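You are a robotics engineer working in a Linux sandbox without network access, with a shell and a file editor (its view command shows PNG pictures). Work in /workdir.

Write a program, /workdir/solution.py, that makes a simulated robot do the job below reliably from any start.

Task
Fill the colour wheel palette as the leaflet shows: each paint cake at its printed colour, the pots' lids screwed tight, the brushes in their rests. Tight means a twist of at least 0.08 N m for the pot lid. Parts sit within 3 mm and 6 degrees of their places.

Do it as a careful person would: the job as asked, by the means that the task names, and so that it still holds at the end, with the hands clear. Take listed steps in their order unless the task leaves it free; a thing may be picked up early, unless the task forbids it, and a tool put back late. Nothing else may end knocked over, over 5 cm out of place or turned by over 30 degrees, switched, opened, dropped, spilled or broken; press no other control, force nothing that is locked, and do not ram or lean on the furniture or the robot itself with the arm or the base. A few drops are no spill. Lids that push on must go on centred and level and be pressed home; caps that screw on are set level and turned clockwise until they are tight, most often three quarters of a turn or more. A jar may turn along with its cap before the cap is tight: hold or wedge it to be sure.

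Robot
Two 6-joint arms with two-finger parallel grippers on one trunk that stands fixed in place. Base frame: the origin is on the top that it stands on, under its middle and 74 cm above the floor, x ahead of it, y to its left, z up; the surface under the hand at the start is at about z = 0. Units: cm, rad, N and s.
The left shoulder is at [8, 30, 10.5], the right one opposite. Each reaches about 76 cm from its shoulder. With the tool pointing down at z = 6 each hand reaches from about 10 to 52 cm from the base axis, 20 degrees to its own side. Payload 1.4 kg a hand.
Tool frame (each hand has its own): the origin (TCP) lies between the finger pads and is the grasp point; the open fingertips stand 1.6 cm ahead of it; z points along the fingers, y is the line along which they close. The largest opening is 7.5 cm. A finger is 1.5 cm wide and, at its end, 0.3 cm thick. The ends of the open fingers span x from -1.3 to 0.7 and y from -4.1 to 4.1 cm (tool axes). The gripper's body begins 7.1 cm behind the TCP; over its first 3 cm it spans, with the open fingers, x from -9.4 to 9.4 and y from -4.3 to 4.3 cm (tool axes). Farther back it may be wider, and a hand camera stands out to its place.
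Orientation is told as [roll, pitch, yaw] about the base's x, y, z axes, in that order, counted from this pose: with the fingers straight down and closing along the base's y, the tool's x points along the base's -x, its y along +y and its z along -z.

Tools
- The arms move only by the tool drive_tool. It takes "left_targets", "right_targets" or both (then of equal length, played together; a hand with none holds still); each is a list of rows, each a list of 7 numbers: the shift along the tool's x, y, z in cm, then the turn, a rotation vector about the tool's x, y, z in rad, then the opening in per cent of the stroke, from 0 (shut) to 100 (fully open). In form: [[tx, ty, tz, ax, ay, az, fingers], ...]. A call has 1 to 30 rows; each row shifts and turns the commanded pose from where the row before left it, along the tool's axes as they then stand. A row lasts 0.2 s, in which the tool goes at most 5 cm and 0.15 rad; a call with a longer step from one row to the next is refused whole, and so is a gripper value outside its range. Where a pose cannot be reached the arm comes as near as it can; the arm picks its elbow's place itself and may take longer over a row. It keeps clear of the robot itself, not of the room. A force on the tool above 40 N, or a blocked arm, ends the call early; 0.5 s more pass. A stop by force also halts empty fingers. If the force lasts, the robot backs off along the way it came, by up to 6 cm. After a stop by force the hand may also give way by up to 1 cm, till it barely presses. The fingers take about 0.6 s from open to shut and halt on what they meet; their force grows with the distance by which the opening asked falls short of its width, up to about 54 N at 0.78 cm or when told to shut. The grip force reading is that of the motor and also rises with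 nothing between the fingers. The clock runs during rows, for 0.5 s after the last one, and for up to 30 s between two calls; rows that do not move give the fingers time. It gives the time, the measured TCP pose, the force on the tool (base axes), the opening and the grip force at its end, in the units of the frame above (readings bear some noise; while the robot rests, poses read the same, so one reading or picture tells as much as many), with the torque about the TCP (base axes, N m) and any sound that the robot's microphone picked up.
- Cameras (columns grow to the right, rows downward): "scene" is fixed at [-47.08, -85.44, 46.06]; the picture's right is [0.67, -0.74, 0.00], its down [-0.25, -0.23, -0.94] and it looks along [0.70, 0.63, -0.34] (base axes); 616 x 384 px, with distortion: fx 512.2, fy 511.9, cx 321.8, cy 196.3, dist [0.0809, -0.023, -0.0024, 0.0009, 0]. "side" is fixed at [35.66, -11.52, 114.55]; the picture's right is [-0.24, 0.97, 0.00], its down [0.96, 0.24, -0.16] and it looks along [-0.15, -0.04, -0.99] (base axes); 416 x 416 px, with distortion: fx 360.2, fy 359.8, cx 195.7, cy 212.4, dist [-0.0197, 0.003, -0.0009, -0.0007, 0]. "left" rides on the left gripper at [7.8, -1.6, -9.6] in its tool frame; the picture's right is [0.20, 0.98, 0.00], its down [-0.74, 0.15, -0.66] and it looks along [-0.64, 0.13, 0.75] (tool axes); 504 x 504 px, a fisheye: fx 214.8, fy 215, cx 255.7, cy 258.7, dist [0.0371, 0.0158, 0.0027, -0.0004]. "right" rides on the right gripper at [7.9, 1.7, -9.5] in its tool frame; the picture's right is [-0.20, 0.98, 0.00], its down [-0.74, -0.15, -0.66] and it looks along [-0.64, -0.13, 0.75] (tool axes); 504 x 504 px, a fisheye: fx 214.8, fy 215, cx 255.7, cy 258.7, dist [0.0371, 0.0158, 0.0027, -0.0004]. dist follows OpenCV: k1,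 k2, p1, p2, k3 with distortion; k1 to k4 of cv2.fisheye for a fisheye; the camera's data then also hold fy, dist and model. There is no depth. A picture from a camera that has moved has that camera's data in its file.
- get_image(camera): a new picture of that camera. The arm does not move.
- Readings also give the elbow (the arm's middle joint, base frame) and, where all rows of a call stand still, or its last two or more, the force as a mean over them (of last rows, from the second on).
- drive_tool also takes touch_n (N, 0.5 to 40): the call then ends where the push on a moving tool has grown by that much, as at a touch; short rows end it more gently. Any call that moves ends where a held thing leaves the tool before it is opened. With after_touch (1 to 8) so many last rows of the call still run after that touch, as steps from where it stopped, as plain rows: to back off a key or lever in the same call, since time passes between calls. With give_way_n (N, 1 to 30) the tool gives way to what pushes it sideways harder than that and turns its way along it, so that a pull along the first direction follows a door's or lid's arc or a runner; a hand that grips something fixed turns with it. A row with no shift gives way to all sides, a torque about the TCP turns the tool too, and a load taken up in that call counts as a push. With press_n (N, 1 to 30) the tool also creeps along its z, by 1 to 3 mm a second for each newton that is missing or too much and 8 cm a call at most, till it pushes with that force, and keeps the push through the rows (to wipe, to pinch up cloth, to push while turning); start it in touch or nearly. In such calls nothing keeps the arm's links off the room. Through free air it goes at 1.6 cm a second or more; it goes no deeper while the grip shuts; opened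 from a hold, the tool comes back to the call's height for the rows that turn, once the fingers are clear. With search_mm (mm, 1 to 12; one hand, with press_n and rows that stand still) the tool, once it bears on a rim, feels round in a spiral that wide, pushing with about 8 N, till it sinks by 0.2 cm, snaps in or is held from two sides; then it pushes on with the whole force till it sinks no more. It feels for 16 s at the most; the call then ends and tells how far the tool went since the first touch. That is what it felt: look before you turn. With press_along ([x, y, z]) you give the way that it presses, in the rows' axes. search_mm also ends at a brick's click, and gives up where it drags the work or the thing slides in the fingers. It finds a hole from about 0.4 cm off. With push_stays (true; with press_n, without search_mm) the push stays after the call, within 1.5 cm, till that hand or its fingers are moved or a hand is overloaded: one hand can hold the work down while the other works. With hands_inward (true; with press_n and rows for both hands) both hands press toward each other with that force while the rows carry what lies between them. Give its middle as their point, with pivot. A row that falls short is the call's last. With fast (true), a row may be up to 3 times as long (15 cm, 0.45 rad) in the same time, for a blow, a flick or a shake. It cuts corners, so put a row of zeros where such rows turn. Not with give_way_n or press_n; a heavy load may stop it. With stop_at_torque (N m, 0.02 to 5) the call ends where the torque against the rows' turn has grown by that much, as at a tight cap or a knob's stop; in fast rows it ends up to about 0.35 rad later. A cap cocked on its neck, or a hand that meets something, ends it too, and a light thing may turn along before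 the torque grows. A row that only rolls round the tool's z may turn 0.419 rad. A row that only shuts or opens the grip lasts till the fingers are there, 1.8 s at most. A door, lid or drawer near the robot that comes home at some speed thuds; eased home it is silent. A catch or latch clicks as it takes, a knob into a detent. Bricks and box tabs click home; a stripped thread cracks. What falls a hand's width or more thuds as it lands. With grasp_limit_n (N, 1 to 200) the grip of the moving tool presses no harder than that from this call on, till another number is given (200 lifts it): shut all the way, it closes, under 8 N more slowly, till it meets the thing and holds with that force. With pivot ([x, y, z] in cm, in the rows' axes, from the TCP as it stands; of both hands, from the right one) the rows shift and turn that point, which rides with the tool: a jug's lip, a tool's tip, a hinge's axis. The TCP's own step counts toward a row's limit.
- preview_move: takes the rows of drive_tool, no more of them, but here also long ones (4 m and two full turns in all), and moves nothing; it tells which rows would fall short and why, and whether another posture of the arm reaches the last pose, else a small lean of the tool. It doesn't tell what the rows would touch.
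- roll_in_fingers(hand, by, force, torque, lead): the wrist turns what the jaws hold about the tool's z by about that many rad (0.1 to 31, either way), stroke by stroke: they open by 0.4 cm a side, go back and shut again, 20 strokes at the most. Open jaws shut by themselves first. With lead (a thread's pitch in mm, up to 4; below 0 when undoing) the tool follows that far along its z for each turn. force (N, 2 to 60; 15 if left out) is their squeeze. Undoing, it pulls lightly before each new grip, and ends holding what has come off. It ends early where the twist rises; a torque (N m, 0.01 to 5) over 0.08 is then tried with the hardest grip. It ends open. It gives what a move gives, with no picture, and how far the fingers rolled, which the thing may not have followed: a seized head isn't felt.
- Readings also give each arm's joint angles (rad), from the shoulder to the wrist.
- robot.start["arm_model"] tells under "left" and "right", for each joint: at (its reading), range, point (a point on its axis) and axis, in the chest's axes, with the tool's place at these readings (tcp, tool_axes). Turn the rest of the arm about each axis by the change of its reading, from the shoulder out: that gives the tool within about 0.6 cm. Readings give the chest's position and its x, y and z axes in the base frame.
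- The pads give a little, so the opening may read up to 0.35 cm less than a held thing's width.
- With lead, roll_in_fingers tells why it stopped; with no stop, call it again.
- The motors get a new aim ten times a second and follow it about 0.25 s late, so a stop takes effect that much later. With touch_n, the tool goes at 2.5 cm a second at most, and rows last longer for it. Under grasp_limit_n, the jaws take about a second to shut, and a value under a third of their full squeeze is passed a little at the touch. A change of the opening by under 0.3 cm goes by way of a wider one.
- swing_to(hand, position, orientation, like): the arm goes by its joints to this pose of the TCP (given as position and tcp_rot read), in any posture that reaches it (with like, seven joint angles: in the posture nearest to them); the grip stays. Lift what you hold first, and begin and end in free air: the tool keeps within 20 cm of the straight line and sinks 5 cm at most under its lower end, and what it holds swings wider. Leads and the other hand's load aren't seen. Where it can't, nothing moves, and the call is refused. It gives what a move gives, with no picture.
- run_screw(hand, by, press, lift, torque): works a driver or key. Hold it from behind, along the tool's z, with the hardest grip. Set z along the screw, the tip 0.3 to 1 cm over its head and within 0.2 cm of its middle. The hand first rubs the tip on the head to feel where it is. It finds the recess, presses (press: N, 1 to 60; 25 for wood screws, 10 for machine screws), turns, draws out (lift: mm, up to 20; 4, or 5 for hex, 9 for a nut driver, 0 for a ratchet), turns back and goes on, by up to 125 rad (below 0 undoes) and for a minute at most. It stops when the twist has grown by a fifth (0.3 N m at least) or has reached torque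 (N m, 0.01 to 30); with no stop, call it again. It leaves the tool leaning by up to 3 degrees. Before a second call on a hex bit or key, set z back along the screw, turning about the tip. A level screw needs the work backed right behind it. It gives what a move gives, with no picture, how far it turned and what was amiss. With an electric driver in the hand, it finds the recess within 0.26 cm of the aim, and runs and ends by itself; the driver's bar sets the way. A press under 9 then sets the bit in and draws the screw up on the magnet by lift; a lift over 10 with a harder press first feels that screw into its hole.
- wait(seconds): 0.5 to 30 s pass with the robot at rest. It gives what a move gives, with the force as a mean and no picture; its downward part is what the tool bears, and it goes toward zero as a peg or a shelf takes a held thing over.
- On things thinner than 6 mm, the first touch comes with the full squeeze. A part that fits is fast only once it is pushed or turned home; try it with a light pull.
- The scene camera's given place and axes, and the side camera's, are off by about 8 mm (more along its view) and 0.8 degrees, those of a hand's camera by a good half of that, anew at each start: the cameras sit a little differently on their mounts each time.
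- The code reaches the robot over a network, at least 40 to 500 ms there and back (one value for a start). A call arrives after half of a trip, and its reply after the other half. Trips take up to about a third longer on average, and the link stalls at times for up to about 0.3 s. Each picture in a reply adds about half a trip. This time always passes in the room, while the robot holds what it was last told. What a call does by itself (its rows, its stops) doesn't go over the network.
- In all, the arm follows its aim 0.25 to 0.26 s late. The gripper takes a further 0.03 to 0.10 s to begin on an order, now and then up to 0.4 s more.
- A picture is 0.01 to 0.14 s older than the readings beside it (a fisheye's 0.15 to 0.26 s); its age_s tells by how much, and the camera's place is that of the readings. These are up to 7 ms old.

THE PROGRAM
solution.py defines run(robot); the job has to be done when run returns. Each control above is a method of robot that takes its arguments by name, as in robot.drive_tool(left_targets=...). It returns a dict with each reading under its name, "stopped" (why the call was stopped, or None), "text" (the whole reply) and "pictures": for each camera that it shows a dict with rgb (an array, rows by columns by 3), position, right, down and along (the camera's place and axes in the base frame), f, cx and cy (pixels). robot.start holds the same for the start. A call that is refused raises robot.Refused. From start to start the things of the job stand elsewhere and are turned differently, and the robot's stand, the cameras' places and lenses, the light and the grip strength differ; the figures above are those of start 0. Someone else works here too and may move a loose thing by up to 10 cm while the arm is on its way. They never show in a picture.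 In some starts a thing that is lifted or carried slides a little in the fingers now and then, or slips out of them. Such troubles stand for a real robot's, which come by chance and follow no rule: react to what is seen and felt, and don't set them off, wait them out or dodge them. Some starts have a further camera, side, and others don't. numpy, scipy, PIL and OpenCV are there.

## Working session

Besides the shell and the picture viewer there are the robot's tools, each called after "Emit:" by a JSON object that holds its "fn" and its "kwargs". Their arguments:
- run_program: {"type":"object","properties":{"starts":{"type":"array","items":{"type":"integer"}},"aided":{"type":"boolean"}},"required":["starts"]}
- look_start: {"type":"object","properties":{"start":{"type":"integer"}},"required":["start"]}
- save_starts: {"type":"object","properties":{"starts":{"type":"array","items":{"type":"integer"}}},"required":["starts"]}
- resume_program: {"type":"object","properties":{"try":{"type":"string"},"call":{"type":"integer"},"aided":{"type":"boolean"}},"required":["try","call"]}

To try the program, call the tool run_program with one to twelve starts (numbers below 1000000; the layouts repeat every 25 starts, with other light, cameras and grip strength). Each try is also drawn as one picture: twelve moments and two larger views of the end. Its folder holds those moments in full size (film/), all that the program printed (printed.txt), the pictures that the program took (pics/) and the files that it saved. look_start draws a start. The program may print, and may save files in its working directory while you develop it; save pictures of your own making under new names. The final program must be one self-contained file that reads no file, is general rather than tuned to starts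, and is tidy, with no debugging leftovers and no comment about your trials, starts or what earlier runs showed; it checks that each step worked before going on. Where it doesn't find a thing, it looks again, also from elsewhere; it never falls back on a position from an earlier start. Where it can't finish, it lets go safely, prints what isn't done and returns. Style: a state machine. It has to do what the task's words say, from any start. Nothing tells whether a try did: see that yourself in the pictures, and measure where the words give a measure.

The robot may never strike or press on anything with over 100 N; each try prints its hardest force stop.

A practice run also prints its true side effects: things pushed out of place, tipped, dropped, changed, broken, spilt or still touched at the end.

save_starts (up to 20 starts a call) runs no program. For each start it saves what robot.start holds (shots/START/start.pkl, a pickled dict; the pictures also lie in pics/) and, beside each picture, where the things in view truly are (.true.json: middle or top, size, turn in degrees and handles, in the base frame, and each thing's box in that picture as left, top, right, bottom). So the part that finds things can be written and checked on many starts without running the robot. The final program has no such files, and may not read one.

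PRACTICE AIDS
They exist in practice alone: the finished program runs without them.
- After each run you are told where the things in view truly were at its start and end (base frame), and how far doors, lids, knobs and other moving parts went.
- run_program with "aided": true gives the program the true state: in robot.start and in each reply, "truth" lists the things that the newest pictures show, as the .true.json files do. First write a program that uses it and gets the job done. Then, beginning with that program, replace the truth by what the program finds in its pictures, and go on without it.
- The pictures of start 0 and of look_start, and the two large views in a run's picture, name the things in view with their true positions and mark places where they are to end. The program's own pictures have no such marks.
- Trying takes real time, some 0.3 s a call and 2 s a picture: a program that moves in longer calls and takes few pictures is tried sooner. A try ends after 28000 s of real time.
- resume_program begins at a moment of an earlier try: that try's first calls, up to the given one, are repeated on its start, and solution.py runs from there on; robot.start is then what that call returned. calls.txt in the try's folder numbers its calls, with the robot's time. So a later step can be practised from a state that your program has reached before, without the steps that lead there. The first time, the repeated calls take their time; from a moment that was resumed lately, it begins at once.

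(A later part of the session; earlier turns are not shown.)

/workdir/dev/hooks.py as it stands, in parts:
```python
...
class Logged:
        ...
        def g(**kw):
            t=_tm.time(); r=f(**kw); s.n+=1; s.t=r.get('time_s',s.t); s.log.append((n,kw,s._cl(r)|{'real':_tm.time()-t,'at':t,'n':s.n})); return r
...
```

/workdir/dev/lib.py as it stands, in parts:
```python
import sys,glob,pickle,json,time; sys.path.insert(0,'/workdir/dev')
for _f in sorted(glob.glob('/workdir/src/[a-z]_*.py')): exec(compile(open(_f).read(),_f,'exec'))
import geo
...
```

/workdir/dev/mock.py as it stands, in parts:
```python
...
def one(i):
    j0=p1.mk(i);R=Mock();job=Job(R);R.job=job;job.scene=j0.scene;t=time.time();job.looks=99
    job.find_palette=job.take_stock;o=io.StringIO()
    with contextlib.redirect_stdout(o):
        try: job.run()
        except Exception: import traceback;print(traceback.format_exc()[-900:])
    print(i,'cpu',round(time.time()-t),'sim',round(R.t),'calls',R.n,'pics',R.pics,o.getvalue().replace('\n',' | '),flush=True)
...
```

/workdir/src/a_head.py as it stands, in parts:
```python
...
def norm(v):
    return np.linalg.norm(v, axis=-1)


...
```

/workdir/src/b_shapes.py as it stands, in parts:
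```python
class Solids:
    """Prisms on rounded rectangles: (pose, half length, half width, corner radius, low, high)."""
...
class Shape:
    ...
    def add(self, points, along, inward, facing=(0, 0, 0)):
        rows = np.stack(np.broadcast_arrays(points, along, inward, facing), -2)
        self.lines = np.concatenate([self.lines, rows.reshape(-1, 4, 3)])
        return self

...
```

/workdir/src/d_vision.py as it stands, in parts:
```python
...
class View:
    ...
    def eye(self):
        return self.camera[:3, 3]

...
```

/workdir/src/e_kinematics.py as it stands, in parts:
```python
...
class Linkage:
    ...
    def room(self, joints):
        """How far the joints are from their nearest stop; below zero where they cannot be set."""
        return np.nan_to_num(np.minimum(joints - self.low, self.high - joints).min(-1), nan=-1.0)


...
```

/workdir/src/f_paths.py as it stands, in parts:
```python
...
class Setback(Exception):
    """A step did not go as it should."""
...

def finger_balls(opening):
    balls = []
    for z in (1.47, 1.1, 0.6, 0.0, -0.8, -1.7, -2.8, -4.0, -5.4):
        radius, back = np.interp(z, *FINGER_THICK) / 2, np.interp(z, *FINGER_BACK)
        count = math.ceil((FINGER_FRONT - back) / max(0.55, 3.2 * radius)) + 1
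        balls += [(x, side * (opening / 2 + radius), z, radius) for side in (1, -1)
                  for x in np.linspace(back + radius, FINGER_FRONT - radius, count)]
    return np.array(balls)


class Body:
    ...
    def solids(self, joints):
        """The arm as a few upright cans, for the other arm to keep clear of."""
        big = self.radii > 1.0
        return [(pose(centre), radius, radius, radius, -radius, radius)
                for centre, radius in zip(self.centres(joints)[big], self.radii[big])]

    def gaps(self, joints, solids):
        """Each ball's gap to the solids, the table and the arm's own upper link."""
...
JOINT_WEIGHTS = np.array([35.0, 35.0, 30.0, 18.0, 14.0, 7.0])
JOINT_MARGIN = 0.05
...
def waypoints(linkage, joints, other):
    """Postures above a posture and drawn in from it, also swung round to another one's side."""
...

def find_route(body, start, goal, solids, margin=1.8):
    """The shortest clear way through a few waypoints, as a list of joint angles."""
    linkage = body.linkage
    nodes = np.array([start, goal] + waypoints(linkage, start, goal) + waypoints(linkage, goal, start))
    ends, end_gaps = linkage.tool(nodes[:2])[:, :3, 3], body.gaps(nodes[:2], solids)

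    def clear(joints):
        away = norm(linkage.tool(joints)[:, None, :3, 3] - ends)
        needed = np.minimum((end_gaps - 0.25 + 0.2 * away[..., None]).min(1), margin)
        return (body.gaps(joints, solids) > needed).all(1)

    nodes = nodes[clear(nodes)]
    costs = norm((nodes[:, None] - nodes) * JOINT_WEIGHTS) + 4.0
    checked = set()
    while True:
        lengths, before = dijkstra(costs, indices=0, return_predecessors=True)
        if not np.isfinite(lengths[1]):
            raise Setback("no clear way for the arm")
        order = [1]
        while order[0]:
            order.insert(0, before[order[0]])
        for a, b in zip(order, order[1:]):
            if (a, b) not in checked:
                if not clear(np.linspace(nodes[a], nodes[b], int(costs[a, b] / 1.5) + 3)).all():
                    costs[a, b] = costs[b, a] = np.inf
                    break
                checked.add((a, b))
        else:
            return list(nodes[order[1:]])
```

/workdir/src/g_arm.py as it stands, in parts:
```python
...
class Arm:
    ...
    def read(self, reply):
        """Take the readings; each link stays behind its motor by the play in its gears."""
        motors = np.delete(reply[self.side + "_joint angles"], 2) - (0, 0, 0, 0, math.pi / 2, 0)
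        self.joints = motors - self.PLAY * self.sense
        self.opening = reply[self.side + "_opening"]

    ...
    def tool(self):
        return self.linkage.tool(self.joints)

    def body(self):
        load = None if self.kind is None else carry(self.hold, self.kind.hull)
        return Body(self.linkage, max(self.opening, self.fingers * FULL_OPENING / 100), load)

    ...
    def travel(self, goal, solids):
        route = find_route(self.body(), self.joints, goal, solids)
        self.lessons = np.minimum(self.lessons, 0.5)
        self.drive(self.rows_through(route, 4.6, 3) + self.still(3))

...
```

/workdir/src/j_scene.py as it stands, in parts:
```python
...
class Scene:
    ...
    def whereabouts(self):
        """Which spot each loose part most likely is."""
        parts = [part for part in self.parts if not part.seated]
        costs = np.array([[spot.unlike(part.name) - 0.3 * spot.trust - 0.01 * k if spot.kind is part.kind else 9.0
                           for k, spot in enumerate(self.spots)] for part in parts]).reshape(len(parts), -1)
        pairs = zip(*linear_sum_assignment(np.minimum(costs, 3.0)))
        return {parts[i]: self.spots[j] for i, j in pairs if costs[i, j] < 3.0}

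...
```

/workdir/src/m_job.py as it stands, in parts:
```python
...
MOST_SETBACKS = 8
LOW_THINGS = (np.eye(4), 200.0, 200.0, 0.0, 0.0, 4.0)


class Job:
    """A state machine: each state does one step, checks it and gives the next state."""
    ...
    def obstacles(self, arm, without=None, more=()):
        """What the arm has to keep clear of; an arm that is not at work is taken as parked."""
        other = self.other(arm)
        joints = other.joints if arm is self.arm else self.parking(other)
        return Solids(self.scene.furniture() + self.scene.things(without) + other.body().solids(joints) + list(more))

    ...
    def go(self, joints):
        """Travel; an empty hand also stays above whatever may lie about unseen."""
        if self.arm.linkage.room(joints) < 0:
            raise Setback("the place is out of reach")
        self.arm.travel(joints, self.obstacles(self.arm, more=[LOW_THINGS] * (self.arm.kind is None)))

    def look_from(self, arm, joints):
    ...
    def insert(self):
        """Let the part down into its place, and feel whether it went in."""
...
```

```bash
cd /workdir/dev; sed -i 's/.reshape(len(parts), -1)/.reshape(len(parts), len(self.spots))/' ../src/j_scene.py; cat > r1.py <<'E'
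import mock,lib
from lib import *
fr=lib.find_route
def f(body,a,b,solids,*k):
    try: return fr(body,a,b,solids,*k)
    except Setback:
        K=body.linkage;print('start',a,K.tool(a)[:3,3],'goal',b,K.tool(b)[:3,3]);g=body.gaps(np.array([a,b]),solids);print(g.min(1),g.argmin(1),len(body.radii))
        for q,o,e in ((a,b,0),(b,a,1)):
            for w in waypoints(K,q,o):
                away=norm(K.tool(w)[:3,3]-K.tool(np.array([a,b]))[:,:3,3]);need=np.minimum((g-.25+.2*away[:,None]).min(0),1.8);d=body.gaps(w,solids)-need
                print(e,w,K.tool(w)[:3,3],d.min().round(2),d.argmin())
        raise SystemExit
lib.find_route=f
for i in (9,2):
    try: mock.one(i)
    except SystemExit: pass
E
sed -i 's/with contextlib.redirect_stdout(o):/with contextlib.redirect_stdout(o if __name__=="__main__" else sys.stdout):/' mock.py; python r1.py
```

```text
start [-0.756  0.702  1.113  1.023  0.142  0.438] [40.361 -3.062  6.308] goal [-0.313  0.839  0.949  0.832 -0.043 -0.075] [58.474 13.422  5.711]
[0.61  0.053] [34 30] 105
0 [-0.756  0.706  1.028  1.105  0.142  0.438] [40.361 -3.062  8.308] 1.85 46
0 [-0.313  0.706  1.028  1.105  0.142  0.438] [51.21  14.839  8.308] 1.12 32
0 [-0.756  0.72   0.924  1.195  0.142  0.438] [40.361 -3.062 10.308] 2.4 3
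0 [-0.313  0.72   0.924  1.195  0.142  0.438] [51.21  14.839 10.308] 2.4 3
0 [-0.756  0.771  0.712  1.355  0.142  0.438] [40.361 -3.062 13.308] 2.4 3
0 [-0.313  0.771  0.712  1.355  0.142  0.438] [51.21  14.839 13.308] 2.4 3
0 [-0.755  0.517  1.29   1.031  0.142  0.439] [37.478 -0.289  9.308] 2.25 38
0 [-0.313  0.517  1.29   1.031  0.142  0.439] [47.404 16.07   9.308] 1.81 34
0 [-0.753  0.311  1.464  1.064  0.142  0.441] [33.875  3.178 12.308] 2.4 3
0 [-0.313  0.311  1.464  1.064  0.142  0.441] [42.646 17.609 12.308] 2.4 3
0 [-0.75   0.054  1.81   0.975  0.143  0.444] [29.059  7.812 11.308] 2.4 3
0 [-0.313  0.054  1.81   0.975  0.143  0.444] [36.285 19.664 11.308] 2.4 3
0 [-0.75   0.058  1.646  1.135  0.143  0.444] [29.059  7.812 15.308] 2.4 3
0 [-0.313  0.058  1.646  1.135  0.143  0.444] [36.285 19.664 15.308] 2.4 3
0 [-0.742 -0.363  2.04   1.163  0.146  0.452] [21.132 15.439 14.308] 2.4 3
0 [-0.313 -0.363  2.04   1.163  0.146  0.452] [25.814 23.043 14.308] 2.4 3
0 [-0.742 -0.331  1.857  1.314  0.146  0.452] [21.132 15.439 18.308] 2.4 3
0 [-0.313 -0.331  1.857  1.314  0.146  0.452] [25.814 23.043 18.308] 2.4 3
0 [-0.728 -0.634  2.172  1.304  0.15   0.465] [16.088 20.293 14.308] 0.09 24
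0 [-0.313 -0.634  2.172  1.304  0.15   0.465] [19.146 25.185 14.308] 0.09 24
1 [-0.313  0.847  0.854  0.919 -0.043 -0.075] [58.474 13.422  7.711] -0.67 101
1 [-0.756  0.847  0.854  0.919 -0.043 -0.075] [46.317 -7.454  7.711] 0.25 30
1 [-0.313  0.87   0.732  1.018 -0.043 -0.075] [58.474 13.422  9.711] -1.06 101
1 [-0.756  0.87   0.732  1.018 -0.043 -0.075] [46.317 -7.454  9.711] 2.25 34
1 [-0.313  0.985  0.389  1.246 -0.043 -0.075] [58.474 13.422 12.711] -1.0 101
1 [-0.756  0.985  0.389  1.246 -0.043 -0.075] [46.317 -7.454 12.711] 2.4 3
1 [-0.314  0.634  1.179  0.807 -0.043 -0.075] [54.659 14.627  8.711] 0.58 101
1 [-0.756  0.634  1.179  0.807 -0.043 -0.075] [43.408 -4.709  8.711] 1.79 38
1 [-0.315  0.415  1.393  0.812 -0.044 -0.076] [49.892 16.133 11.711] 2.4 3
1 [-0.756  0.415  1.393  0.812 -0.044 -0.076] [39.772 -1.277 11.711] 2.4 3
1 [-0.319 -0.122  2.051  0.691 -0.046 -0.08 ] [36.513 20.36  10.711] 2.4 3
1 [-0.756 -0.122  2.051  0.691 -0.046 -0.08 ] [29.573  8.359 10.711] 2.4 3
1 [-0.319 -0.128  1.897  0.851 -0.046 -0.08 ] [36.513 20.36  14.711] 2.4 3
1 [-0.756 -0.128  1.897  0.851 -0.046 -0.08 ] [29.573  8.359 14.711] 2.4 3
1 [-0.328 -0.562  2.217  0.965 -0.05  -0.087] [26.024 23.674 13.711] 2.34 0
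1 [-0.756 -0.562  2.217  0.965 -0.05  -0.087] [21.592 15.933 13.711] 2.34 0
1 [-0.328 -0.526  2.038  1.108 -0.05  -0.087] [26.024 23.674 17.711] 2.4 3
1 [-0.756 -0.526  2.038  1.108 -0.05  -0.087] [21.592 15.933 17.711] 2.4 3
1 [-0.344 -0.847  2.302  1.166 -0.058 -0.101] [19.35  25.782 13.711] -1.49 24
1 [-0.756 -0.847  2.302  1.166 -0.058 -0.101] [16.543 20.789 13.711] -1.49 24
start [ 0.85   0.266  1.812  1.235  0.082 -0.481] [ 25.287 -13.186   6.529] goal [ 2.263  0.285  1.822  1.003  0.172 -1.754] [-10.928   1.548   5.489]
[ 0.854 -0.164] [31 27] 105
0 [ 0.85   0.249  1.753  1.312  0.082 -0.481] [ 25.287 -13.186   8.529] 1.85 44
0 [ 2.263  0.249  1.753  1.312  0.082 -0.481] [-7.583 -8.316  8.529] -0.35 8
0 [ 0.85   0.237  1.687  1.39   0.082 -0.481] [ 25.287 -13.186  10.529] 2.4 3
0 [ 2.263  0.237  1.687  1.39   0.082 -0.481] [-7.583 -8.316 10.529] -0.86 8
0 [ 0.85   0.231  1.575  1.48   0.082 -0.481] [ 25.703 -12.712  13.319] 2.4 3
0 [ 2.263  0.231  1.575  1.48   0.082 -0.481] [-7.985 -7.831 13.319] -1.6 8
0 [ 0.869  0.095  1.894  1.326  0.079 -0.462] [ 22.271 -15.815   9.529] 2.25 27
0 [ 2.263  0.095  1.894  1.326  0.079 -0.462] [ -5.112 -11.493   9.529] -0.27 8
0 [ 0.901 -0.105  1.973  1.449  0.073 -0.43 ] [ 18.503 -19.1    12.529] 2.26 24
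0 [ 2.263 -0.105  1.973  1.449  0.073 -0.43 ] [ -2.069 -15.508  12.529] 1.0 10
0 [ 0.85   0.234  1.651  1.429  0.082 -0.481] [ 25.287 -13.186  11.529] 2.4 3
0 [ 2.263  0.234  1.651  1.429  0.082 -0.481] [-7.583 -8.316 11.529] -1.11 8
0 [ 0.85   0.235  1.491  1.48   0.082 -0.481] [ 26.938 -11.307  14.808] 2.4 3
0 [ 2.263  0.235  1.491  1.48   0.082 -0.481] [-9.179 -6.391 14.808] -2.08 8
0 [ 0.872  0.058  1.734  1.48   0.078 -0.459] [ 22.46  -15.449  14.207] 2.4 3
0 [ 2.263  0.058  1.734  1.48   0.078 -0.459] [ -5.378 -11.206  14.207] -0.74 8
0 [ 0.872  0.073  1.558  1.48   0.078 -0.459] [ 24.9   -12.546  17.38 ] 2.4 3
0 [ 2.263  0.073  1.558  1.48   0.078 -0.459] [-7.799 -8.287 17.38 ] -1.11 8
0 [ 0.925 -0.202  1.975  1.48   0.069 -0.407] [ 17.469 -19.586  14.038] 1.76 24
0 [ 2.263 -0.202  1.975  1.48   0.069 -0.407] [ -1.498 -16.444  14.038] 0.89 10
1 [ 2.263  0.266  1.765  1.08   0.172 -1.754] [-10.928   1.548   7.489] -0.64 25
1 [ 0.85   0.266  1.765  1.08   0.172 -1.754] [34.504 -8.336  7.489] 0.04 31
1 [ 2.263  0.252  1.701  1.157  0.172 -1.754] [-10.928   1.548   9.489] -1.3 25
1 [ 0.85   0.252  1.701  1.157  0.172 -1.754] [34.504 -8.336  9.489] 2.04 31
1 [ 2.263  0.242  1.593  1.274  0.172 -1.754] [-10.928   1.548  12.489] -1.96 25
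1 [ 0.85   0.242  1.593  1.274  0.172 -1.754] [34.504 -8.336 12.489] 2.4 3
1 [ 2.29   0.114  1.906  1.094  0.172 -1.727] [-9.036 -1.977  8.489] -4.81 24
1 [ 0.85   0.114  1.906  1.094  0.172 -1.727] [ 31.822 -11.436   8.489] 1.04 31
1 [ 2.335 -0.084  1.987  1.22   0.173 -1.681] [-6.672 -6.383 11.489] -2.52 24
1 [ 0.85  -0.084  1.987  1.22   0.173 -1.681] [ 28.443 -15.347  11.489] 2.4 3
1 [ 2.288  0.108  1.832  1.174  0.172 -1.728] [-9.13  -1.803 10.489] -4.53 24
1 [ 0.85   0.108  1.832  1.174  0.172 -1.728] [ 31.955 -11.283  10.489] 2.4 3
1 [ 2.288  0.101  1.681  1.333  0.172 -1.728] [-9.13  -1.803 14.489] -5.47 25
1 [ 0.85   0.101  1.681  1.333  0.172 -1.728] [ 31.955 -11.283  14.489] 2.4 3
1 [ 2.415 -0.297  2.078  1.356  0.174 -1.6  ] [ -3.929 -11.495  13.489] 2.4 3
1 [ 0.85  -0.297  2.078  1.356  0.174 -1.6  ] [ 24.444 -19.958  13.489] 2.4 3
1 [ 2.415 -0.281  1.906  1.48   0.174 -1.6  ] [ -4.461 -11.022  17.507] 2.4 3
1 [ 0.85  -0.281  1.906  1.48   0.174 -1.6  ] [ 24.914 -19.424  17.507] 2.4 3
1 [ 2.599 -0.542  2.218  1.48   0.172 -1.413] [ -0.877 -17.508  13.473] 2.4 3
1 [ 0.85  -0.542  2.218  1.48   0.172 -1.413] [ 19.512 -25.444  13.473] 2.4 3
```

```bash
cd /workdir; python - <<'E'
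s=open('src/f_paths.py').read()
a=s.index('def find_route(')
s=s[:a]+'''def steps_between(a, b):
    return np.linspace(a, b, int(norm((b - a) * JOINT_WEIGHTS) / 1.2) + 4)


def shortest_way(nodes, clear):
    """The shortest clear way from the first posture to the second, by way of any others."""
    costs = norm((nodes[:, None] - nodes) * JOINT_WEIGHTS) + 8.0
    checked = set()
    while True:
        lengths, before = dijkstra(costs, indices=0, return_predecessors=True)
        if not np.isfinite(lengths[1]):
            return None
        order = [1]
        while order[0]:
            order.insert(0, before[order[0]])
        for a, b in zip(order, order[1:]):
            if (a, b) not in checked and not clear(steps_between(nodes[a], nodes[b])).all():
                costs[a, b] = costs[b, a] = np.inf
                break
            checked.add((a, b))
        else:
            return list(nodes[order[1:]])


def groped_way(start, goal, clear):
    """Postures on a way out of a tight spot, found by growing a tree of random steps from each end."""
    random = np.random.default_rng(0)
    trees = [[start]], [[goal]]

    def reach(tree, target):
        branch = tree[norm((np.array([way[-1] for way in tree]) - target) * JOINT_WEIGHTS).argmin()]
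        steps = steps_between(branch[-1], target)
        free = np.r_[clear(steps), False].argmin()
        if free == len(steps):
            tree.append(branch + [target])
        elif free > 2 and clear(steps_between(branch[-1], steps[free - 2])).all():
            tree.append(branch + [steps[free - 2]])
        return free == len(steps)

    for count in range(1500):
        tree, other = trees[count % 2], trees[1 - count % 2]
        target = tree[random.integers(len(tree))][-1] + random.normal(size=6) * random.uniform(1, 9) / JOINT_WEIGHTS
        if reach(tree, target) and reach(other, target):
            return tree[-1][1:] + other[-1][1:-1]
    return []


def find_route(body, start, goal, solids, lower_solids):
    """A clear way for the arm as a list of joint angles; if need be, a tighter one past fewer solids."""
    linkage = body.linkage
    ends = linkage.tool(np.array([start, goal]))[:, :3, 3]
    least_room = min(JOINT_MARGIN, linkage.room(start), linkage.room(goal)) - 1e-6

    def test(obstacles, margin, slope):
        end_gaps = body.gaps(np.array([start, goal]), obstacles)

        def clear(joints):
            away = norm(linkage.tool(joints)[:, None, :3, 3] - ends)
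            needed = np.minimum((end_gaps - 0.25 + slope * away[..., None]).min(1), margin)
            return (body.gaps(joints, obstacles) > needed).all(1) & (linkage.room(joints) > least_room)
        return clear

    vias = np.array(waypoints(linkage, start, goal) + waypoints(linkage, goal, start)).reshape(-1, 6)
    for clear in (test(solids, 1.8, 0.2), test(lower_solids, 1.4, 0.12)):
        route = shortest_way(np.r_[[start, goal], vias[clear(vias)]], clear)
        if route is not None:
            return route
    route = shortest_way(np.array([start, goal] + groped_way(start, goal, clear)), clear)
    if route is None:
        raise Setback("no clear way for the arm")
    return route
'''
open('src/f_paths.py','w').write(s)
def sub(f,a,b,n=1):
    s=open('/workdir/src/'+f).read();assert a in s,(f,a);open('/workdir/src/'+f,'w').write(s.replace(a,b))
sub('g_arm.py','''        route = find_route(self.body(), self.joints, goal, solids)
''','''        """Go to a posture; an empty hand also stays above whatever may lie about unseen."""
        if self.linkage.room(goal) < 0:
            raise Setback("the place is out of reach")
        wider = Solids(solids.items + [LOW_THINGS] * (self.kind is None))
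        route = find_route(self.body(), self.joints, goal, wider, solids)
''')
sub('m_job.py','''        """Travel; an empty hand also stays above whatever may lie about unseen."""
        if self.arm.linkage.room(joints) < 0:
            raise Setback("the place is out of reach")
        self.arm.travel(joints, self.obstacles(self.arm, more=[LOW_THINGS] * (self.arm.kind is None)))
''','''        self.arm.travel(joints, self.obstacles(self.arm))
''')
sub('m_job.py','''LOW_THINGS = (np.eye(4), 200.0, 200.0, 0.0, 0.0, 4.0)
''','')
sub('f_paths.py','''

def finger_balls''','''LOW_THINGS = (np.eye(4), 200.0, 200.0, 0.0, 0.0, 4.0)


def finger_balls''')
E
cd dev; OMP_NUM_THREADS=1 python mock.py $(seq 0 24) | sed 's/not done: sponge, brush, brush, lid, lid/ok/'
```

```text
0 cpu 6 sim 482 calls 226 pics 80 the palette is filled | 
1 cpu 6 sim 448 calls 207 pics 76 not done: sponge | 
3 cpu 4 sim 338 calls 167 pics 60 ok | 
2 cpu 8 sim 163 calls 83 pics 28 ^^^^^^^^^^^^^^^^^^^^^^^^^^^^^^^^^^^^^^^^^^^^^^^^^^^^^^^^^^^^^^^^^^^^^^^ |   File "/workdir/src/m_job.py", line 59, in go |     self.arm.travel(joints, self.obstacles(self.arm)) |     ~~~~~~~~~~~~~~~^^^^^^^^^^^^^^^^^^^^^^^^^^^^^^^^^^ |   File "/workdir/src/g_arm.py", line 130, in travel |     self.drive(self.rows_through(route, 4.6, 3) + self.still(3)) |     ~~~~~~~~~~^^^^^^^^^^^^^^^^^^^^^^^^^^^^^^^^^^^^^^^^^^^^^^^^^^ |   File "/workdir/src/g_arm.py", line 60, in drive |     reply = self.robot.drive_tool(**{self.side + "_targets": rows[first:first + 30]}, **options) |   File "/workdir/dev/mock.py", line 13, in drive_tool |     s.cmd[side]=nudged(s.cmd[side],np.array(r[:6]));a=s.K[side].joints(s.cmd[side]);assert s.K[side].room(a)>-.01,a |                                                                                            ^^^^^^^^^^^^^^^^^^^^^^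 | AssertionError: [-0.761 -0.602  1.825  4.044  0.649 -2.999] |  | 
4 cpu 6 sim 448 calls 210 pics 76 not done: sponge | 
5 cpu 6 sim 466 calls 211 pics 76 not done: lid | 
6 cpu 4 sim 334 calls 163 pics 60 ok | 
7 cpu 4 sim 364 calls 175 pics 60 ok | 
8 cpu 5 sim 347 calls 167 pics 60 ok | 
9 cpu 7 sim 468 calls 220 pics 80 the palette is filled | 
10 cpu 6 sim 444 calls 211 pics 76 not done: sponge | 
12 cpu 5 sim 350 calls 163 pics 60 ok | 
11 cpu 6 sim 439 calls 216 pics 77 not done: lid | 
13 cpu 4 sim 352 calls 174 pics 60 ok | 
14 cpu 4 sim 359 calls 172 pics 60 ok | 
15 cpu 4 sim 363 calls 167 pics 60 ok | 
16 cpu 4 sim 363 calls 167 pics 60 ok | 
18 cpu 4 sim 354 calls 169 pics 60 ok | 
19 cpu 5 sim 448 calls 217 pics 76 not done: lid | 
17 cpu 11 sim 459 calls 210 pics 76 not done: sponge | 
20 cpu 6 sim 533 calls 244 pics 80 the palette is filled | 
21 cpu 4 sim 349 calls 169 pics 60 ok | 
22 cpu 4 sim 378 calls 177 pics 60 ok | 
23 cpu 4 sim 360 calls 171 pics 60 ok | 
24 cpu 4 sim 357 calls 175 pics 60 ok | 
```

```bash
cd /workdir; ls; ls src dev runs; wc -l src/*.py dev/*.py; cat build.sh
```

```text
build.sh
dev
pics
runs
shots
solution.py
src
start0
v
dev:
all.pkl
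ba.pkl
ba.py
c1.py
c2.py
c3.py
c4.py
c5.py
c6.py
c7.py
d1.py
d2.py
det.pkl
err.py
err2.py
f1.py
f2.py
f3.py
f4.py
f5.py
fing.py
fing2.py
geo.py
h1.py
h2.py
h3.py
hooks.py
k1.py
kin0.py
lib.py
log.py
m1.py
m2.py
m3.py
m4.py
m5.py
m6.py
mock.py
mont.py
p1.py
play.pkl
r1.py
sight.pkl
views.pkl
x_first.py
x_play.py
xlib.py

runs:
003_start0
004_start0
005_start0
005_start10
005_start4
005_start5
006_start25
007_start0
007_start2
007_start20
008_start1
008_start11
008_start17
008_start19
008_start6
008_start9
009_start19
009_start9

src:
a_head.py
b_shapes.py
c_models.py
d_vision.py
e_kinematics.py
f_paths.py
g_arm.py
h_finding.py
i_parts.py
j_scene.py
k_plans.py
m_job.py
    99 src/a_head.py
   149 src/b_shapes.py
   160 src/c_models.py
   172 src/d_vision.py
   136 src/e_kinematics.py
   160 src/f_paths.py
   161 src/g_arm.py
   103 src/h_finding.py
   126 src/i_parts.py
    70 src/j_scene.py
   116 src/k_plans.py
   365 src/m_job.py
    87 dev/ba.py
    12 dev/c1.py
    15 dev/c2.py
    32 dev/c3.py
    15 dev/c4.py
    16 dev/c5.py
    14 dev/c6.py
     7 dev/c7.py
    20 dev/d1.py
    11 dev/d2.py
    19 dev/err.py
    20 dev/err2.py
    12 dev/f1.py
    22 dev/f2.py
    12 dev/f3.py
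    11 dev/f4.py
    22 dev/f5.py
    19 dev/fing.py
    52 dev/fing2.py
    39 dev/geo.py
    21 dev/h1.py
     9 dev/h2.py
    11 dev/h3.py
    67 dev/hooks.py
    12 dev/k1.py
    25 dev/kin0.py
    54 dev/lib.py
    11 dev/log.py
    10 dev/m1.py
    23 dev/m2.py
     5 dev/m3.py
    29 dev/m4.py
     9 dev/m5.py
     7 dev/m6.py
    32 dev/mock.py
    11 dev/mont.py
    36 dev/p1.py
    16 dev/r1.py
     6 dev/x_first.py
    14 dev/x_play.py
    25 dev/xlib.py
  2707 total
#!/bin/sh
cd /workdir; cat src/[a-z]_*.py > solution.py
[ "$1" = dev ] && cat dev/hooks.py >> solution.py
python -c "import ast;ast.parse(open('/workdir/solution.py').read())"; wc -l solution.py
```

```bash
cd /workdir; cat src/a_head.py src/b_shapes.py src/c_models.py
```

```text
"""Fill the colour wheel palette as its leaflet shows."""
import itertools
import math

import cv2
import numpy as np
from scipy.optimize import least_squares, linear_sum_assignment
from scipy.sparse.csgraph import dijkstra
from scipy.spatial.transform import Rotation

# ------------------------------------------------------------------ geometry (cm, rad)

UP = np.array([0.0, 0.0, 1.0])
TOOL_DOWN = np.diag([-1.0, 1.0, -1.0])


def turn(vector):
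    return Rotation.from_rotvec(vector).as_matrix()


def turn_of(matrix):
    return Rotation.from_matrix(matrix).as_rotvec()


def about(axis, angle):
    """Rotation matrices about a coordinate axis, for any array of angles."""
    angle = np.asarray(angle, float)
    i, j = (axis + 1) % 3, (axis + 2) % 3
    m = np.zeros(angle.shape + (3, 3))
    m[..., axis, axis] = 1.0
    m[..., i, i] = m[..., j, j] = np.cos(angle)
    m[..., j, i] = np.sin(angle)
    m[..., i, j] = -m[..., j, i]
    return m


def pose(position=(0.0, 0.0, 0.0), rotation=None):
    position = np.asarray(position, float)
    rotation = np.eye(3) if rotation is None else rotation
    m = np.zeros(np.broadcast_shapes(position.shape[:-1], rotation.shape[:-2]) + (4, 4))
    m[..., :3, :3], m[..., :3, 3], m[..., 3, 3] = rotation, position, 1.0
    return m


def flat(x, y, z=0.0, yaw=0.0):
    return pose((x, y, z), about(2, yaw))


def inv(m):
    return np.linalg.inv(m)


def carry(m, points):
    """Points of a pose's frame, in the frame that the pose is given in."""
    moved = np.asarray(points, float) @ np.swapaxes(m[..., :3, :3], -1, -2)
    return moved + (m[:3, 3] if m.ndim == 2 else m[..., None, :3, 3])


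def shifted(m, shift):
    m = m.copy()
    m[..., :3, 3] += shift
    return m


def nudged(m, step):
    """A pose moved by a shift and a turn along its own axes."""
    return m @ pose(step[:3], turn(step[3:]))


def between(a, b):
    """The step that takes pose a to pose b."""
    m = inv(a) @ b
    return np.r_[m[:3, 3], turn_of(m[:3, :3])]


def yaw_of(m):
    return math.atan2(m[1, 0] - m[0, 1], m[0, 0] + m[1, 1])


def level(m, height):
    """A pose set upright at a height, with its x pointing the same way as seen from above."""
    return flat(*m[:2, 3], height, math.atan2(m[1, 0], m[0, 0]))


def tilt_of(m):
    return math.acos(np.clip(m[2, 2], -1.0, 1.0))


def wrapped(angle, period=2 * math.pi):
    return (angle + period / 2) % period - period / 2


def norm(v):
    return np.linalg.norm(v, axis=-1)


def unit(v):
    return v / (norm(v)[..., None] + 1e-12)


class Solids:
    """Prisms on rounded rectangles: (pose, half length, half width, corner radius, low, high)."""

    def __init__(self, items=()):
        self.items = list(items)
        sizes = np.array([item[1:] for item in self.items], float).reshape(-1, 5)
        frames = np.array([item[0] @ flat(0, 0, (item[4] + item[5]) / 2) for item in self.items])
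        self.frames = frames.reshape(-1, 4, 4)
        self.half = np.c_[sizes[:, :2], (sizes[:, 4] - sizes[:, 3]) / 2]
        self.corner = sizes[:, 2]

    def gap_to(self, k, points):
        """Signed distance of points from the k-th solid."""
        local = np.abs((points - self.frames[k, :3, 3]) @ self.frames[k, :3, :3]) - self.half[k]
        x, y, z = local[..., 0] + self.corner[k], local[..., 1] + self.corner[k], local[..., 2]
        side = (np.hypot(np.maximum(x, 0), np.maximum(y, 0))
                + np.minimum(np.maximum(x, y), 0) - self.corner[k])
        return np.hypot(np.maximum(side, 0), np.maximum(z, 0)) + np.minimum(np.maximum(side, z), 0)

    def gap(self, points, limit=8.0):
        """Distance of points from the nearest solid, told up to the limit."""
        listed = points.reshape(-1, 3)
        x, y, z = listed.T.copy()
        gaps = np.full(len(listed), limit)
        for k, frame in enumerate(self.frames):
            middle, reach = frame[:3, 3], np.abs(frame[:3, :3]) @ self.half[k] + limit
            near = np.flatnonzero((abs(x - middle[0]) < reach[0]) & (abs(y - middle[1]) < reach[1])
                                  & (abs(z - middle[2]) < reach[2]))
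            if len(near):
                gaps[near] = np.minimum(gaps[near], self.gap_to(k, listed[near]))
        return gaps.reshape(points.shape[:-1])

    def hide(self, eye, points, margin=0.12):
        """Which points lie behind a solid, seen from the eye."""
        hidden = np.zeros(len(points), bool)
        far = norm(points - eye)
        rays = unit(points - eye)
        for k, frame in enumerate(self.frames):
            reach = norm(self.half[k]) + margin
            nearest = rays @ (frame[:3, 3] - eye)
            miss = norm(eye + rays * nearest[:, None] - frame[:3, 3])
            some = np.flatnonzero((miss < reach) & (nearest - reach < far) & ~hidden)
            if len(some):
                steps = nearest[some, None] + np.linspace(-reach, reach, int(reach * 5) + 3)
                steps = np.minimum(steps, far[some, None] - 0.25)
                hidden[some] = self.gap_to(k, eye + rays[some, None] * steps[..., None]).min(1) < margin
        return hidden


def outline(a, b, corner, spacing=0.35):
    """Points round a rounded rectangle, with their outward normals."""
    points, normals = [], []
    arc = max(1, round(corner * math.pi / 2 / spacing))
    for quarter in range(4):
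        ahead, aside = (a, b) if quarter % 2 == 0 else (b, a)
        spin = about(2, quarter * math.pi / 2)
        count = round(2 * (aside - corner) / spacing)
        for t in (np.arange(count) + 0.5) / max(count, 1):
            points.append(spin @ (ahead, (2 * t - 1) * (aside - corner), 0))
            normals.append(spin[:, 0])
        for angle in (np.arange(arc) + 0.5) / arc * math.pi / 2:
            normal = np.array([math.cos(angle), math.sin(angle), 0])
            points.append(spin @ ((ahead - corner, aside - corner, 0) + corner * normal))
            normals.append(spin @ normal)
    return np.array(points), np.array(normals)


class Shape:
    """The edges that a thing shows, and the room that it takes.

    An edge is a row of: point, direction, the side on which the thing lies, and the normal of a
    face that has to look at the eye for the edge to show (or zero).
    """

    def __init__(self, bright=False):
        self.bright = bright
        self.lines = np.zeros((0, 4, 3))
        self.walls, self.solids = [], []

    def add(self, points, along, inward, facing=(0, 0, 0)):
        rows = np.stack(np.broadcast_arrays(points, along, inward, facing), -2)
        self.lines = np.concatenate([self.lines, rows.reshape(-1, 4, 3)])
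        return self

    def top(self, a, b, corner, z, at=(0, 0), side=1, spacing=0.35):
        points, normals = outline(a, b, corner, spacing)
        return self.add(points + (*at, z), np.cross(UP, normals), -side * normals)

    def foot(self, a, b, corner, z, spacing=0.35):
        points, normals = outline(a, b, corner, spacing)
        return self.add(points + (0, 0, z), np.cross(UP, normals), UP, normals)

    def rim(self, a, b, corner, wall, z, at=(0, 0), spacing=0.5):
        self.top(a, b, corner, z, at, -1, spacing)
        return self.top(a + wall, b + wall, corner + wall, z, at, 1, spacing)

    def wall(self, a, b, corner, low, high):
        self.walls.append((*outline(a, b, corner, 0.05), np.arange(low + 0.2, high - 0.1, 0.25)))
        return self

    def solid(self, a, b, corner, low, high, frame=None):
        self.solids.append((np.eye(4) if frame is None else frame, a, b, corner, low, high))
        return self

    def solids_at(self, place):
        return [(place @ item[0],) + item[1:] for item in self.solids]

    def edges(self, eye):
        """The edges that show from the eye, which is given in the thing's frame."""
        facing = self.lines[:, 3]
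        rows = [self.lines[((unit(eye - self.lines[:, 0]) * facing).sum(1) > 0.1) | ~facing.any(1), :3]]
        for points, normals, heights in self.walls:
            seen = ((eye - points) * normals).sum(1) > 0
            for k in np.flatnonzero(seen != np.roll(seen, 1)):
                inward = unit(np.cross(UP, eye - points[k]))
                inward *= -np.sign(inward @ points[k])
                rows.append([(points[k] + z * UP, UP, inward) for z in heights])
        rows = np.concatenate(rows)
        if len(self.solids) > 1 and not self.bright:
            rows = rows[~Solids(self.solids).hide(eye, rows[:, 0], -0.1)]
        return rows


class Spindle(Shape):
    """A thin round thing along x, given by (x, radius) pairs, with marks across it."""

    def __init__(self, profile, marks):
        super().__init__()
        self.profile, self.marks = np.array(profile), marks

    def radius(self, x):
        return np.interp(x, *self.profile.T)

    def edges(self, eye):
        axis, rows = np.array([1.0, 0, 0]), []
        toward = unit(eye * (0, 1, 1))
        across = np.cross(axis, toward)
        for x in np.arange(self.profile[0, 0] + 0.3, self.profile[-1, 0] - 0.3, 0.35):
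            slope = (self.radius(x + 0.1) - self.radius(x - 0.1)) / 0.2
            rows += [(x * axis + s * self.radius(x) * across, axis + s * slope * across, -s * across)
                     for s in (1, -1)]
        for x, side in self.marks:
            for angle in np.linspace(-0.7, 0.7, 7):
                c, s = math.cos(angle), math.sin(angle)
                rows.append((x * axis + self.radius(x) * (c * toward + s * across),
                             c * across - s * toward, side * axis))
        return np.array(rows)


# ------------------------------------------------------------------ the hand and the kit

FINGER_FRONT, FINGER_END = 0.65, 1.6
FINGER_THICK = ((-5.5, -3.6, -2.4, -1.4, 1.3, 1.6), (2.5, 1.68, 1.16, 0.72, 0.26, 0.22))
FINGER_BACK = ((-5.0, -2.4, -0.8, 0.6, 1.3, 1.6), (-9.0, -4.15, -2.5, -1.44, -0.7, -0.55))
FULL_OPENING = 7.5


def finger_shape(opening):
    """The outline of the open fingers; they are darker than what lies behind them."""
    shape = Shape(bright=True)
    for side in (1, -1):
        outer = [(FINGER_FRONT, opening / 2 + np.interp(z, *FINGER_THICK), z) for z in (1.3, -1.4, -2.4, -3.6)]
        inner = [(x, opening / 2 + y, z) for x, y, z in
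                 ((-0.62, 0.0, 1.3), (-1.44, 0.02, 0.6), (-2.5, 0.04, -0.8), (-4.15, 0.19, -2.4))]
        for line, outward in ((outer, side), (inner, -side)):
            line = np.array(line) * (1, side, 1)
            for a, b in zip(line, line[1:]):
                count = round(norm(b - a) / 0.25)
                shape.add(a + np.outer((np.arange(count) + 0.5) / count, b - a), unit(b - a), (0, outward, 0))
        shape.add([(0.5, side * (opening / 2 + 0.15), FINGER_END)] * 2, (0, 1, 0), (0.5, 0, 0.7))
    return shape


BOARD_HALF, BOARD_TOP = (16.5, 14.2), 1.2
WHEEL = np.array([-5.0, 2.2])
WHEEL_COLOURS = ("red", "orange", "yellow", "green", "teal", "blue", "purple", "pink")
WELLS = {name: WHEEL + 7.2 * np.array([math.cos(k * math.pi / 4), math.sin(k * math.pi / 4)])
         for k, name in enumerate(WHEEL_COLOURS)}
WELLS.update(black=WHEEL + (8.8, 8.8), white=WHEEL + (-8.8, 8.8),
             grey=WHEEL + (-8.8, -8.8), brown=WHEEL + (8.8, -8.8))
POT_SOCKETS = ((11.8, 10.0), (11.8, 2.2))
SPONGE_SOCKET = (11.8, -5.2)
BRUSH_RESTS = ((-3.5, -10.05), (-3.5, -12.55))


def palette_shape():
    shape = Shape(bright=True)
    points, normals = outline(BOARD_HALF[0] - 0.08, BOARD_HALF[1] - 0.08, 0.3, 0.8)
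    shape.add(points + (0, 0, BOARD_TOP - 0.08), np.cross(UP, normals), -normals, -normals)
    shape.add(points + (0, 0, 0.08), np.cross(UP, normals), UP, normals)
    shape.top(4.68, 4.68, 4.68, BOARD_TOP, WHEEL, -1, 0.6)
    for name, well in WELLS.items():
        shape.rim(1.94, 1.94, 1.94, 0.23, BOARD_TOP + 0.7, well)
        if name in ("black", "brown"):
            shape.top(0.8, 0.8, 0.8, BOARD_TOP, well, -1)
    shape.rim(2.82, 2.82, 2.82, 0.27, BOARD_TOP + 0.7, WHEEL)
    for socket in POT_SOCKETS:
        shape.rim(2.34, 2.34, 0.05, 0.23, BOARD_TOP + 1.4, socket)
    shape.rim(2.74, 1.85, 0.05, 0.23, BOARD_TOP + 0.8, SPONGE_SOCKET)
    shape.solid(*BOARD_HALF, 0.0, 0.0, BOARD_TOP)
    for well in WELLS.values():
        shape.solid(2.17, 2.17, 2.17, BOARD_TOP, BOARD_TOP + 0.7, flat(*well))
    shape.solid(3.1, 3.1, 3.1, BOARD_TOP, BOARD_TOP + 0.7, flat(*WHEEL))
    for socket in POT_SOCKETS:
        shape.solid(2.6, 2.6, 0.0, BOARD_TOP, BOARD_TOP + 1.4, flat(*socket))
    shape.solid(3.0, 2.1, 0.0, BOARD_TOP, BOARD_TOP + 0.8, flat(*SPONGE_SOCKET))
    for (x, y), end in itertools.product(BRUSH_RESTS, (-4.0, 4.0)):
        shape.solid(0.3, 0.95, 0.0, BOARD_TOP, BOARD_TOP + 1.2, flat(x + end, y))
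    return shape


def leaflet_shape():
    """The leaning sheet: its foot runs along x, and it leans back toward y."""
    shape = Shape(bright=True)
    sheet = pose((0, 0, 0.35), about(0, math.radians(60))) @ flat(0, 14.9)
    points, normals = outline(21.15, 14.9, 0.05, 0.6)
    normals = normals @ sheet[:3, :3].T
    shape.add(carry(sheet, points), np.cross(sheet[:3, 2], normals), -normals)
    return shape.solid(21.3, 15.2, 0.0, -1.0, 0.3, sheet).solid(21.3, 9.0, 0.0, 0.0, 0.5, flat(0, 9.0))


def block(a, b, corner, height):
    shape = Shape().top(a, b, corner, height, spacing=0.25).foot(a, b, corner, 0.0, 0.25)
    return shape.wall(a, b, corner, 0.0, height).solid(a, b, corner, 0.0, height)


def cake_shape():
    shape = Shape().top(1.7, 1.7, 1.7, 1.8, spacing=0.2).foot(1.72, 1.72, 1.72, 0.55, 0.25)
    return shape.wall(1.7, 1.7, 1.7, 0.55, 1.8).solid(1.75, 1.75, 1.75, 0.0, 1.8)


def pot_shape():
    shape = block(2.2, 2.2, 0.5, 3.6).top(1.73, 1.73, 1.73, 4.97, spacing=0.25)
    shape.top(1.38, 1.38, 1.38, 4.97, side=-1, spacing=0.25)
    return shape.wall(1.75, 1.75, 1.75, 3.6, 5.0).solid(1.75, 1.75, 1.75, 3.6, 5.0)


def brush_shape():
    """A brush about its middle, with the bristles toward x."""
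    profile = ((-9.0, 0.2), (-7.0, 0.42), (-5.0, 0.5), (5.2, 0.5), (7.4, 0.36), (8.0, 0.4), (9.0, 0.02))
    shape = Spindle(profile, ((5.2, -1), (7.4, 1), (-9.0, 1)))
    return shape.solid(0.5, 0.5, 0.5, -9.0, 9.0, pose(rotation=about(1, math.pi / 2)))


PALETTE, LEAFLET = palette_shape(), leaflet_shape()
BRUSH_STAND = Shape().solid(5.0, 3.2, 0.0, 0.0, 0.4)
BRUSH_STAND.solid(0.3, 2.6, 0.0, 0.0, 1.7, flat(4.0, 0)).solid(0.3, 2.6, 0.0, 0.0, 1.7, flat(-4.0, 0))
STAND_HEIGHT, STAND_SPACING = 1.5, 3.15


class Kind:
    """A kind of part: its shape and colours, the turns that leave it as it is, and how it is held.

    tips is the height of the fingertips on it; rim is how deep it sinks into its place.
    """

    def __init__(self, shape, colours, turns, width, tips, rim, ways=(0.0,), axis=2):
        self.shape, self.colours, self.width, self.tips, self.rim, self.ways = shape, colours, width, tips, rim, ways
        self.turns = pose(rotation=about(axis, turns))
        self.round = axis == 2 and len(turns) > 4
        self.twist = 0.2 if self.round else 2.5
        frame, a, b, corner, low, high = shape.solids[0]
        ring = outline(a, b, corner, 0.9)[0]
        levels = np.linspace(low, high, max(2, round((high - low) / 1.5)))
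        self.hull = carry(frame, np.concatenate([ring + z * UP for z in levels]))
        self.middle = self.hull.mean(0)
        self.height = max([0.0] + list(shape.lines[:, 0, 2]))
        self.floor = -self.hull[:, 2].min() if axis == 2 else width / 2

    def grip(self, pitch, way):
        """The tool's pose in the part's frame, with the fingers' lowest corner at its set height."""
        corner = FINGER_FRONT * abs(math.sin(pitch))
        fingers = pose((min(0.45 * math.tan(pitch), 0.6), 0, self.tips + corner), about(1, -pitch) @ TOOL_DOWN)
        return flat(0, 0, 0, way) @ fingers @ flat(0, 0, -FINGER_END)


# Colours are told against the table's, as logs: brightness, red over green, blue over green.
PAINTS = dict(pink=(0.02, 0.73, 0.72), red=(-0.45, 1.0, 0.22), orange=(-0.21, 0.51, -0.52), yellow=(0.0, 0.01, -1.08),
              green=(-0.47, -0.89, -0.44), teal=(-0.27, -1.1, 0.29), blue=(-0.35, -0.48, 0.95),
              purple=(-0.29, 0.26, 0.99), grey=(-0.04, -0.15, 0.27), brown=(-0.57, 0.21, 0.01),
              black=(-0.83, -0.14, 0.28), white=(0.56, -0.16, 0.26))
ALL_ROUND = np.radians(np.arange(0, 360, 10))
CAKE = Kind(cake_shape(), PAINTS, ALL_ROUND, 3.4, 0.85, 0.7)
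DISH = Kind(block(2.7, 2.7, 2.7, 2.0).top(2.38, 2.38, 2.38, 2.0, side=-1, spacing=0.25),
            dict(dish=(0.25, -0.13, 0.2)), ALL_ROUND, 5.4, 0.9, 0.7)
SPONGE = Kind(block(2.55, 1.7, 0.2, 2.15), dict(sponge=(0.06, 0.01, -0.42)), (0.0, math.pi), 3.4, 1.0, 0.8,
              (0.0, math.pi / 2))
BRUSH = Kind(brush_shape(), dict(brush=(-0.4, -0.52, 0.1)), np.radians(np.arange(-45, 46, 5)), 1.0, -0.5, 0.7,
             (0.0, math.pi), axis=0)
POT = Kind(pot_shape(), dict(pot=(0.13, -0.31, 0.34)), np.radians((0, 90, 180, 270)), 4.4, 1.9, 1.4)
LID = Kind(block(2.07, 2.07, 2.07, 1.5), dict(lid=(-0.59, -0.56, 0.71)), ALL_ROUND, 4.15, 0.35, 1.2)


class Part:
    """A part of the kit, with its place in the palette's frame."""

    def __init__(self, name, kind, at, height=BOARD_TOP, under=None):
        self.name, self.kind, self.seat, self.under = name, kind, flat(*at, height), under
        self.seated, self.setbacks = False, 0


def kit():
    """The parts, in the order of the leaflet's steps."""
    pots = [Part("pot", POT, at) for at in POT_SOCKETS]
    return ([Part(name, CAKE, WELLS[name]) for name in PAINTS]
            + [Part("dish", DISH, WHEEL), Part("sponge", SPONGE, SPONGE_SOCKET)]
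            + [Part("brush", BRUSH, at, 2.27) for at in BRUSH_RESTS] + pots
            + [Part("lid", LID, at, BOARD_TOP + POT.height - LID.rim, pot) for at, pot in zip(POT_SOCKETS, pots)])
```

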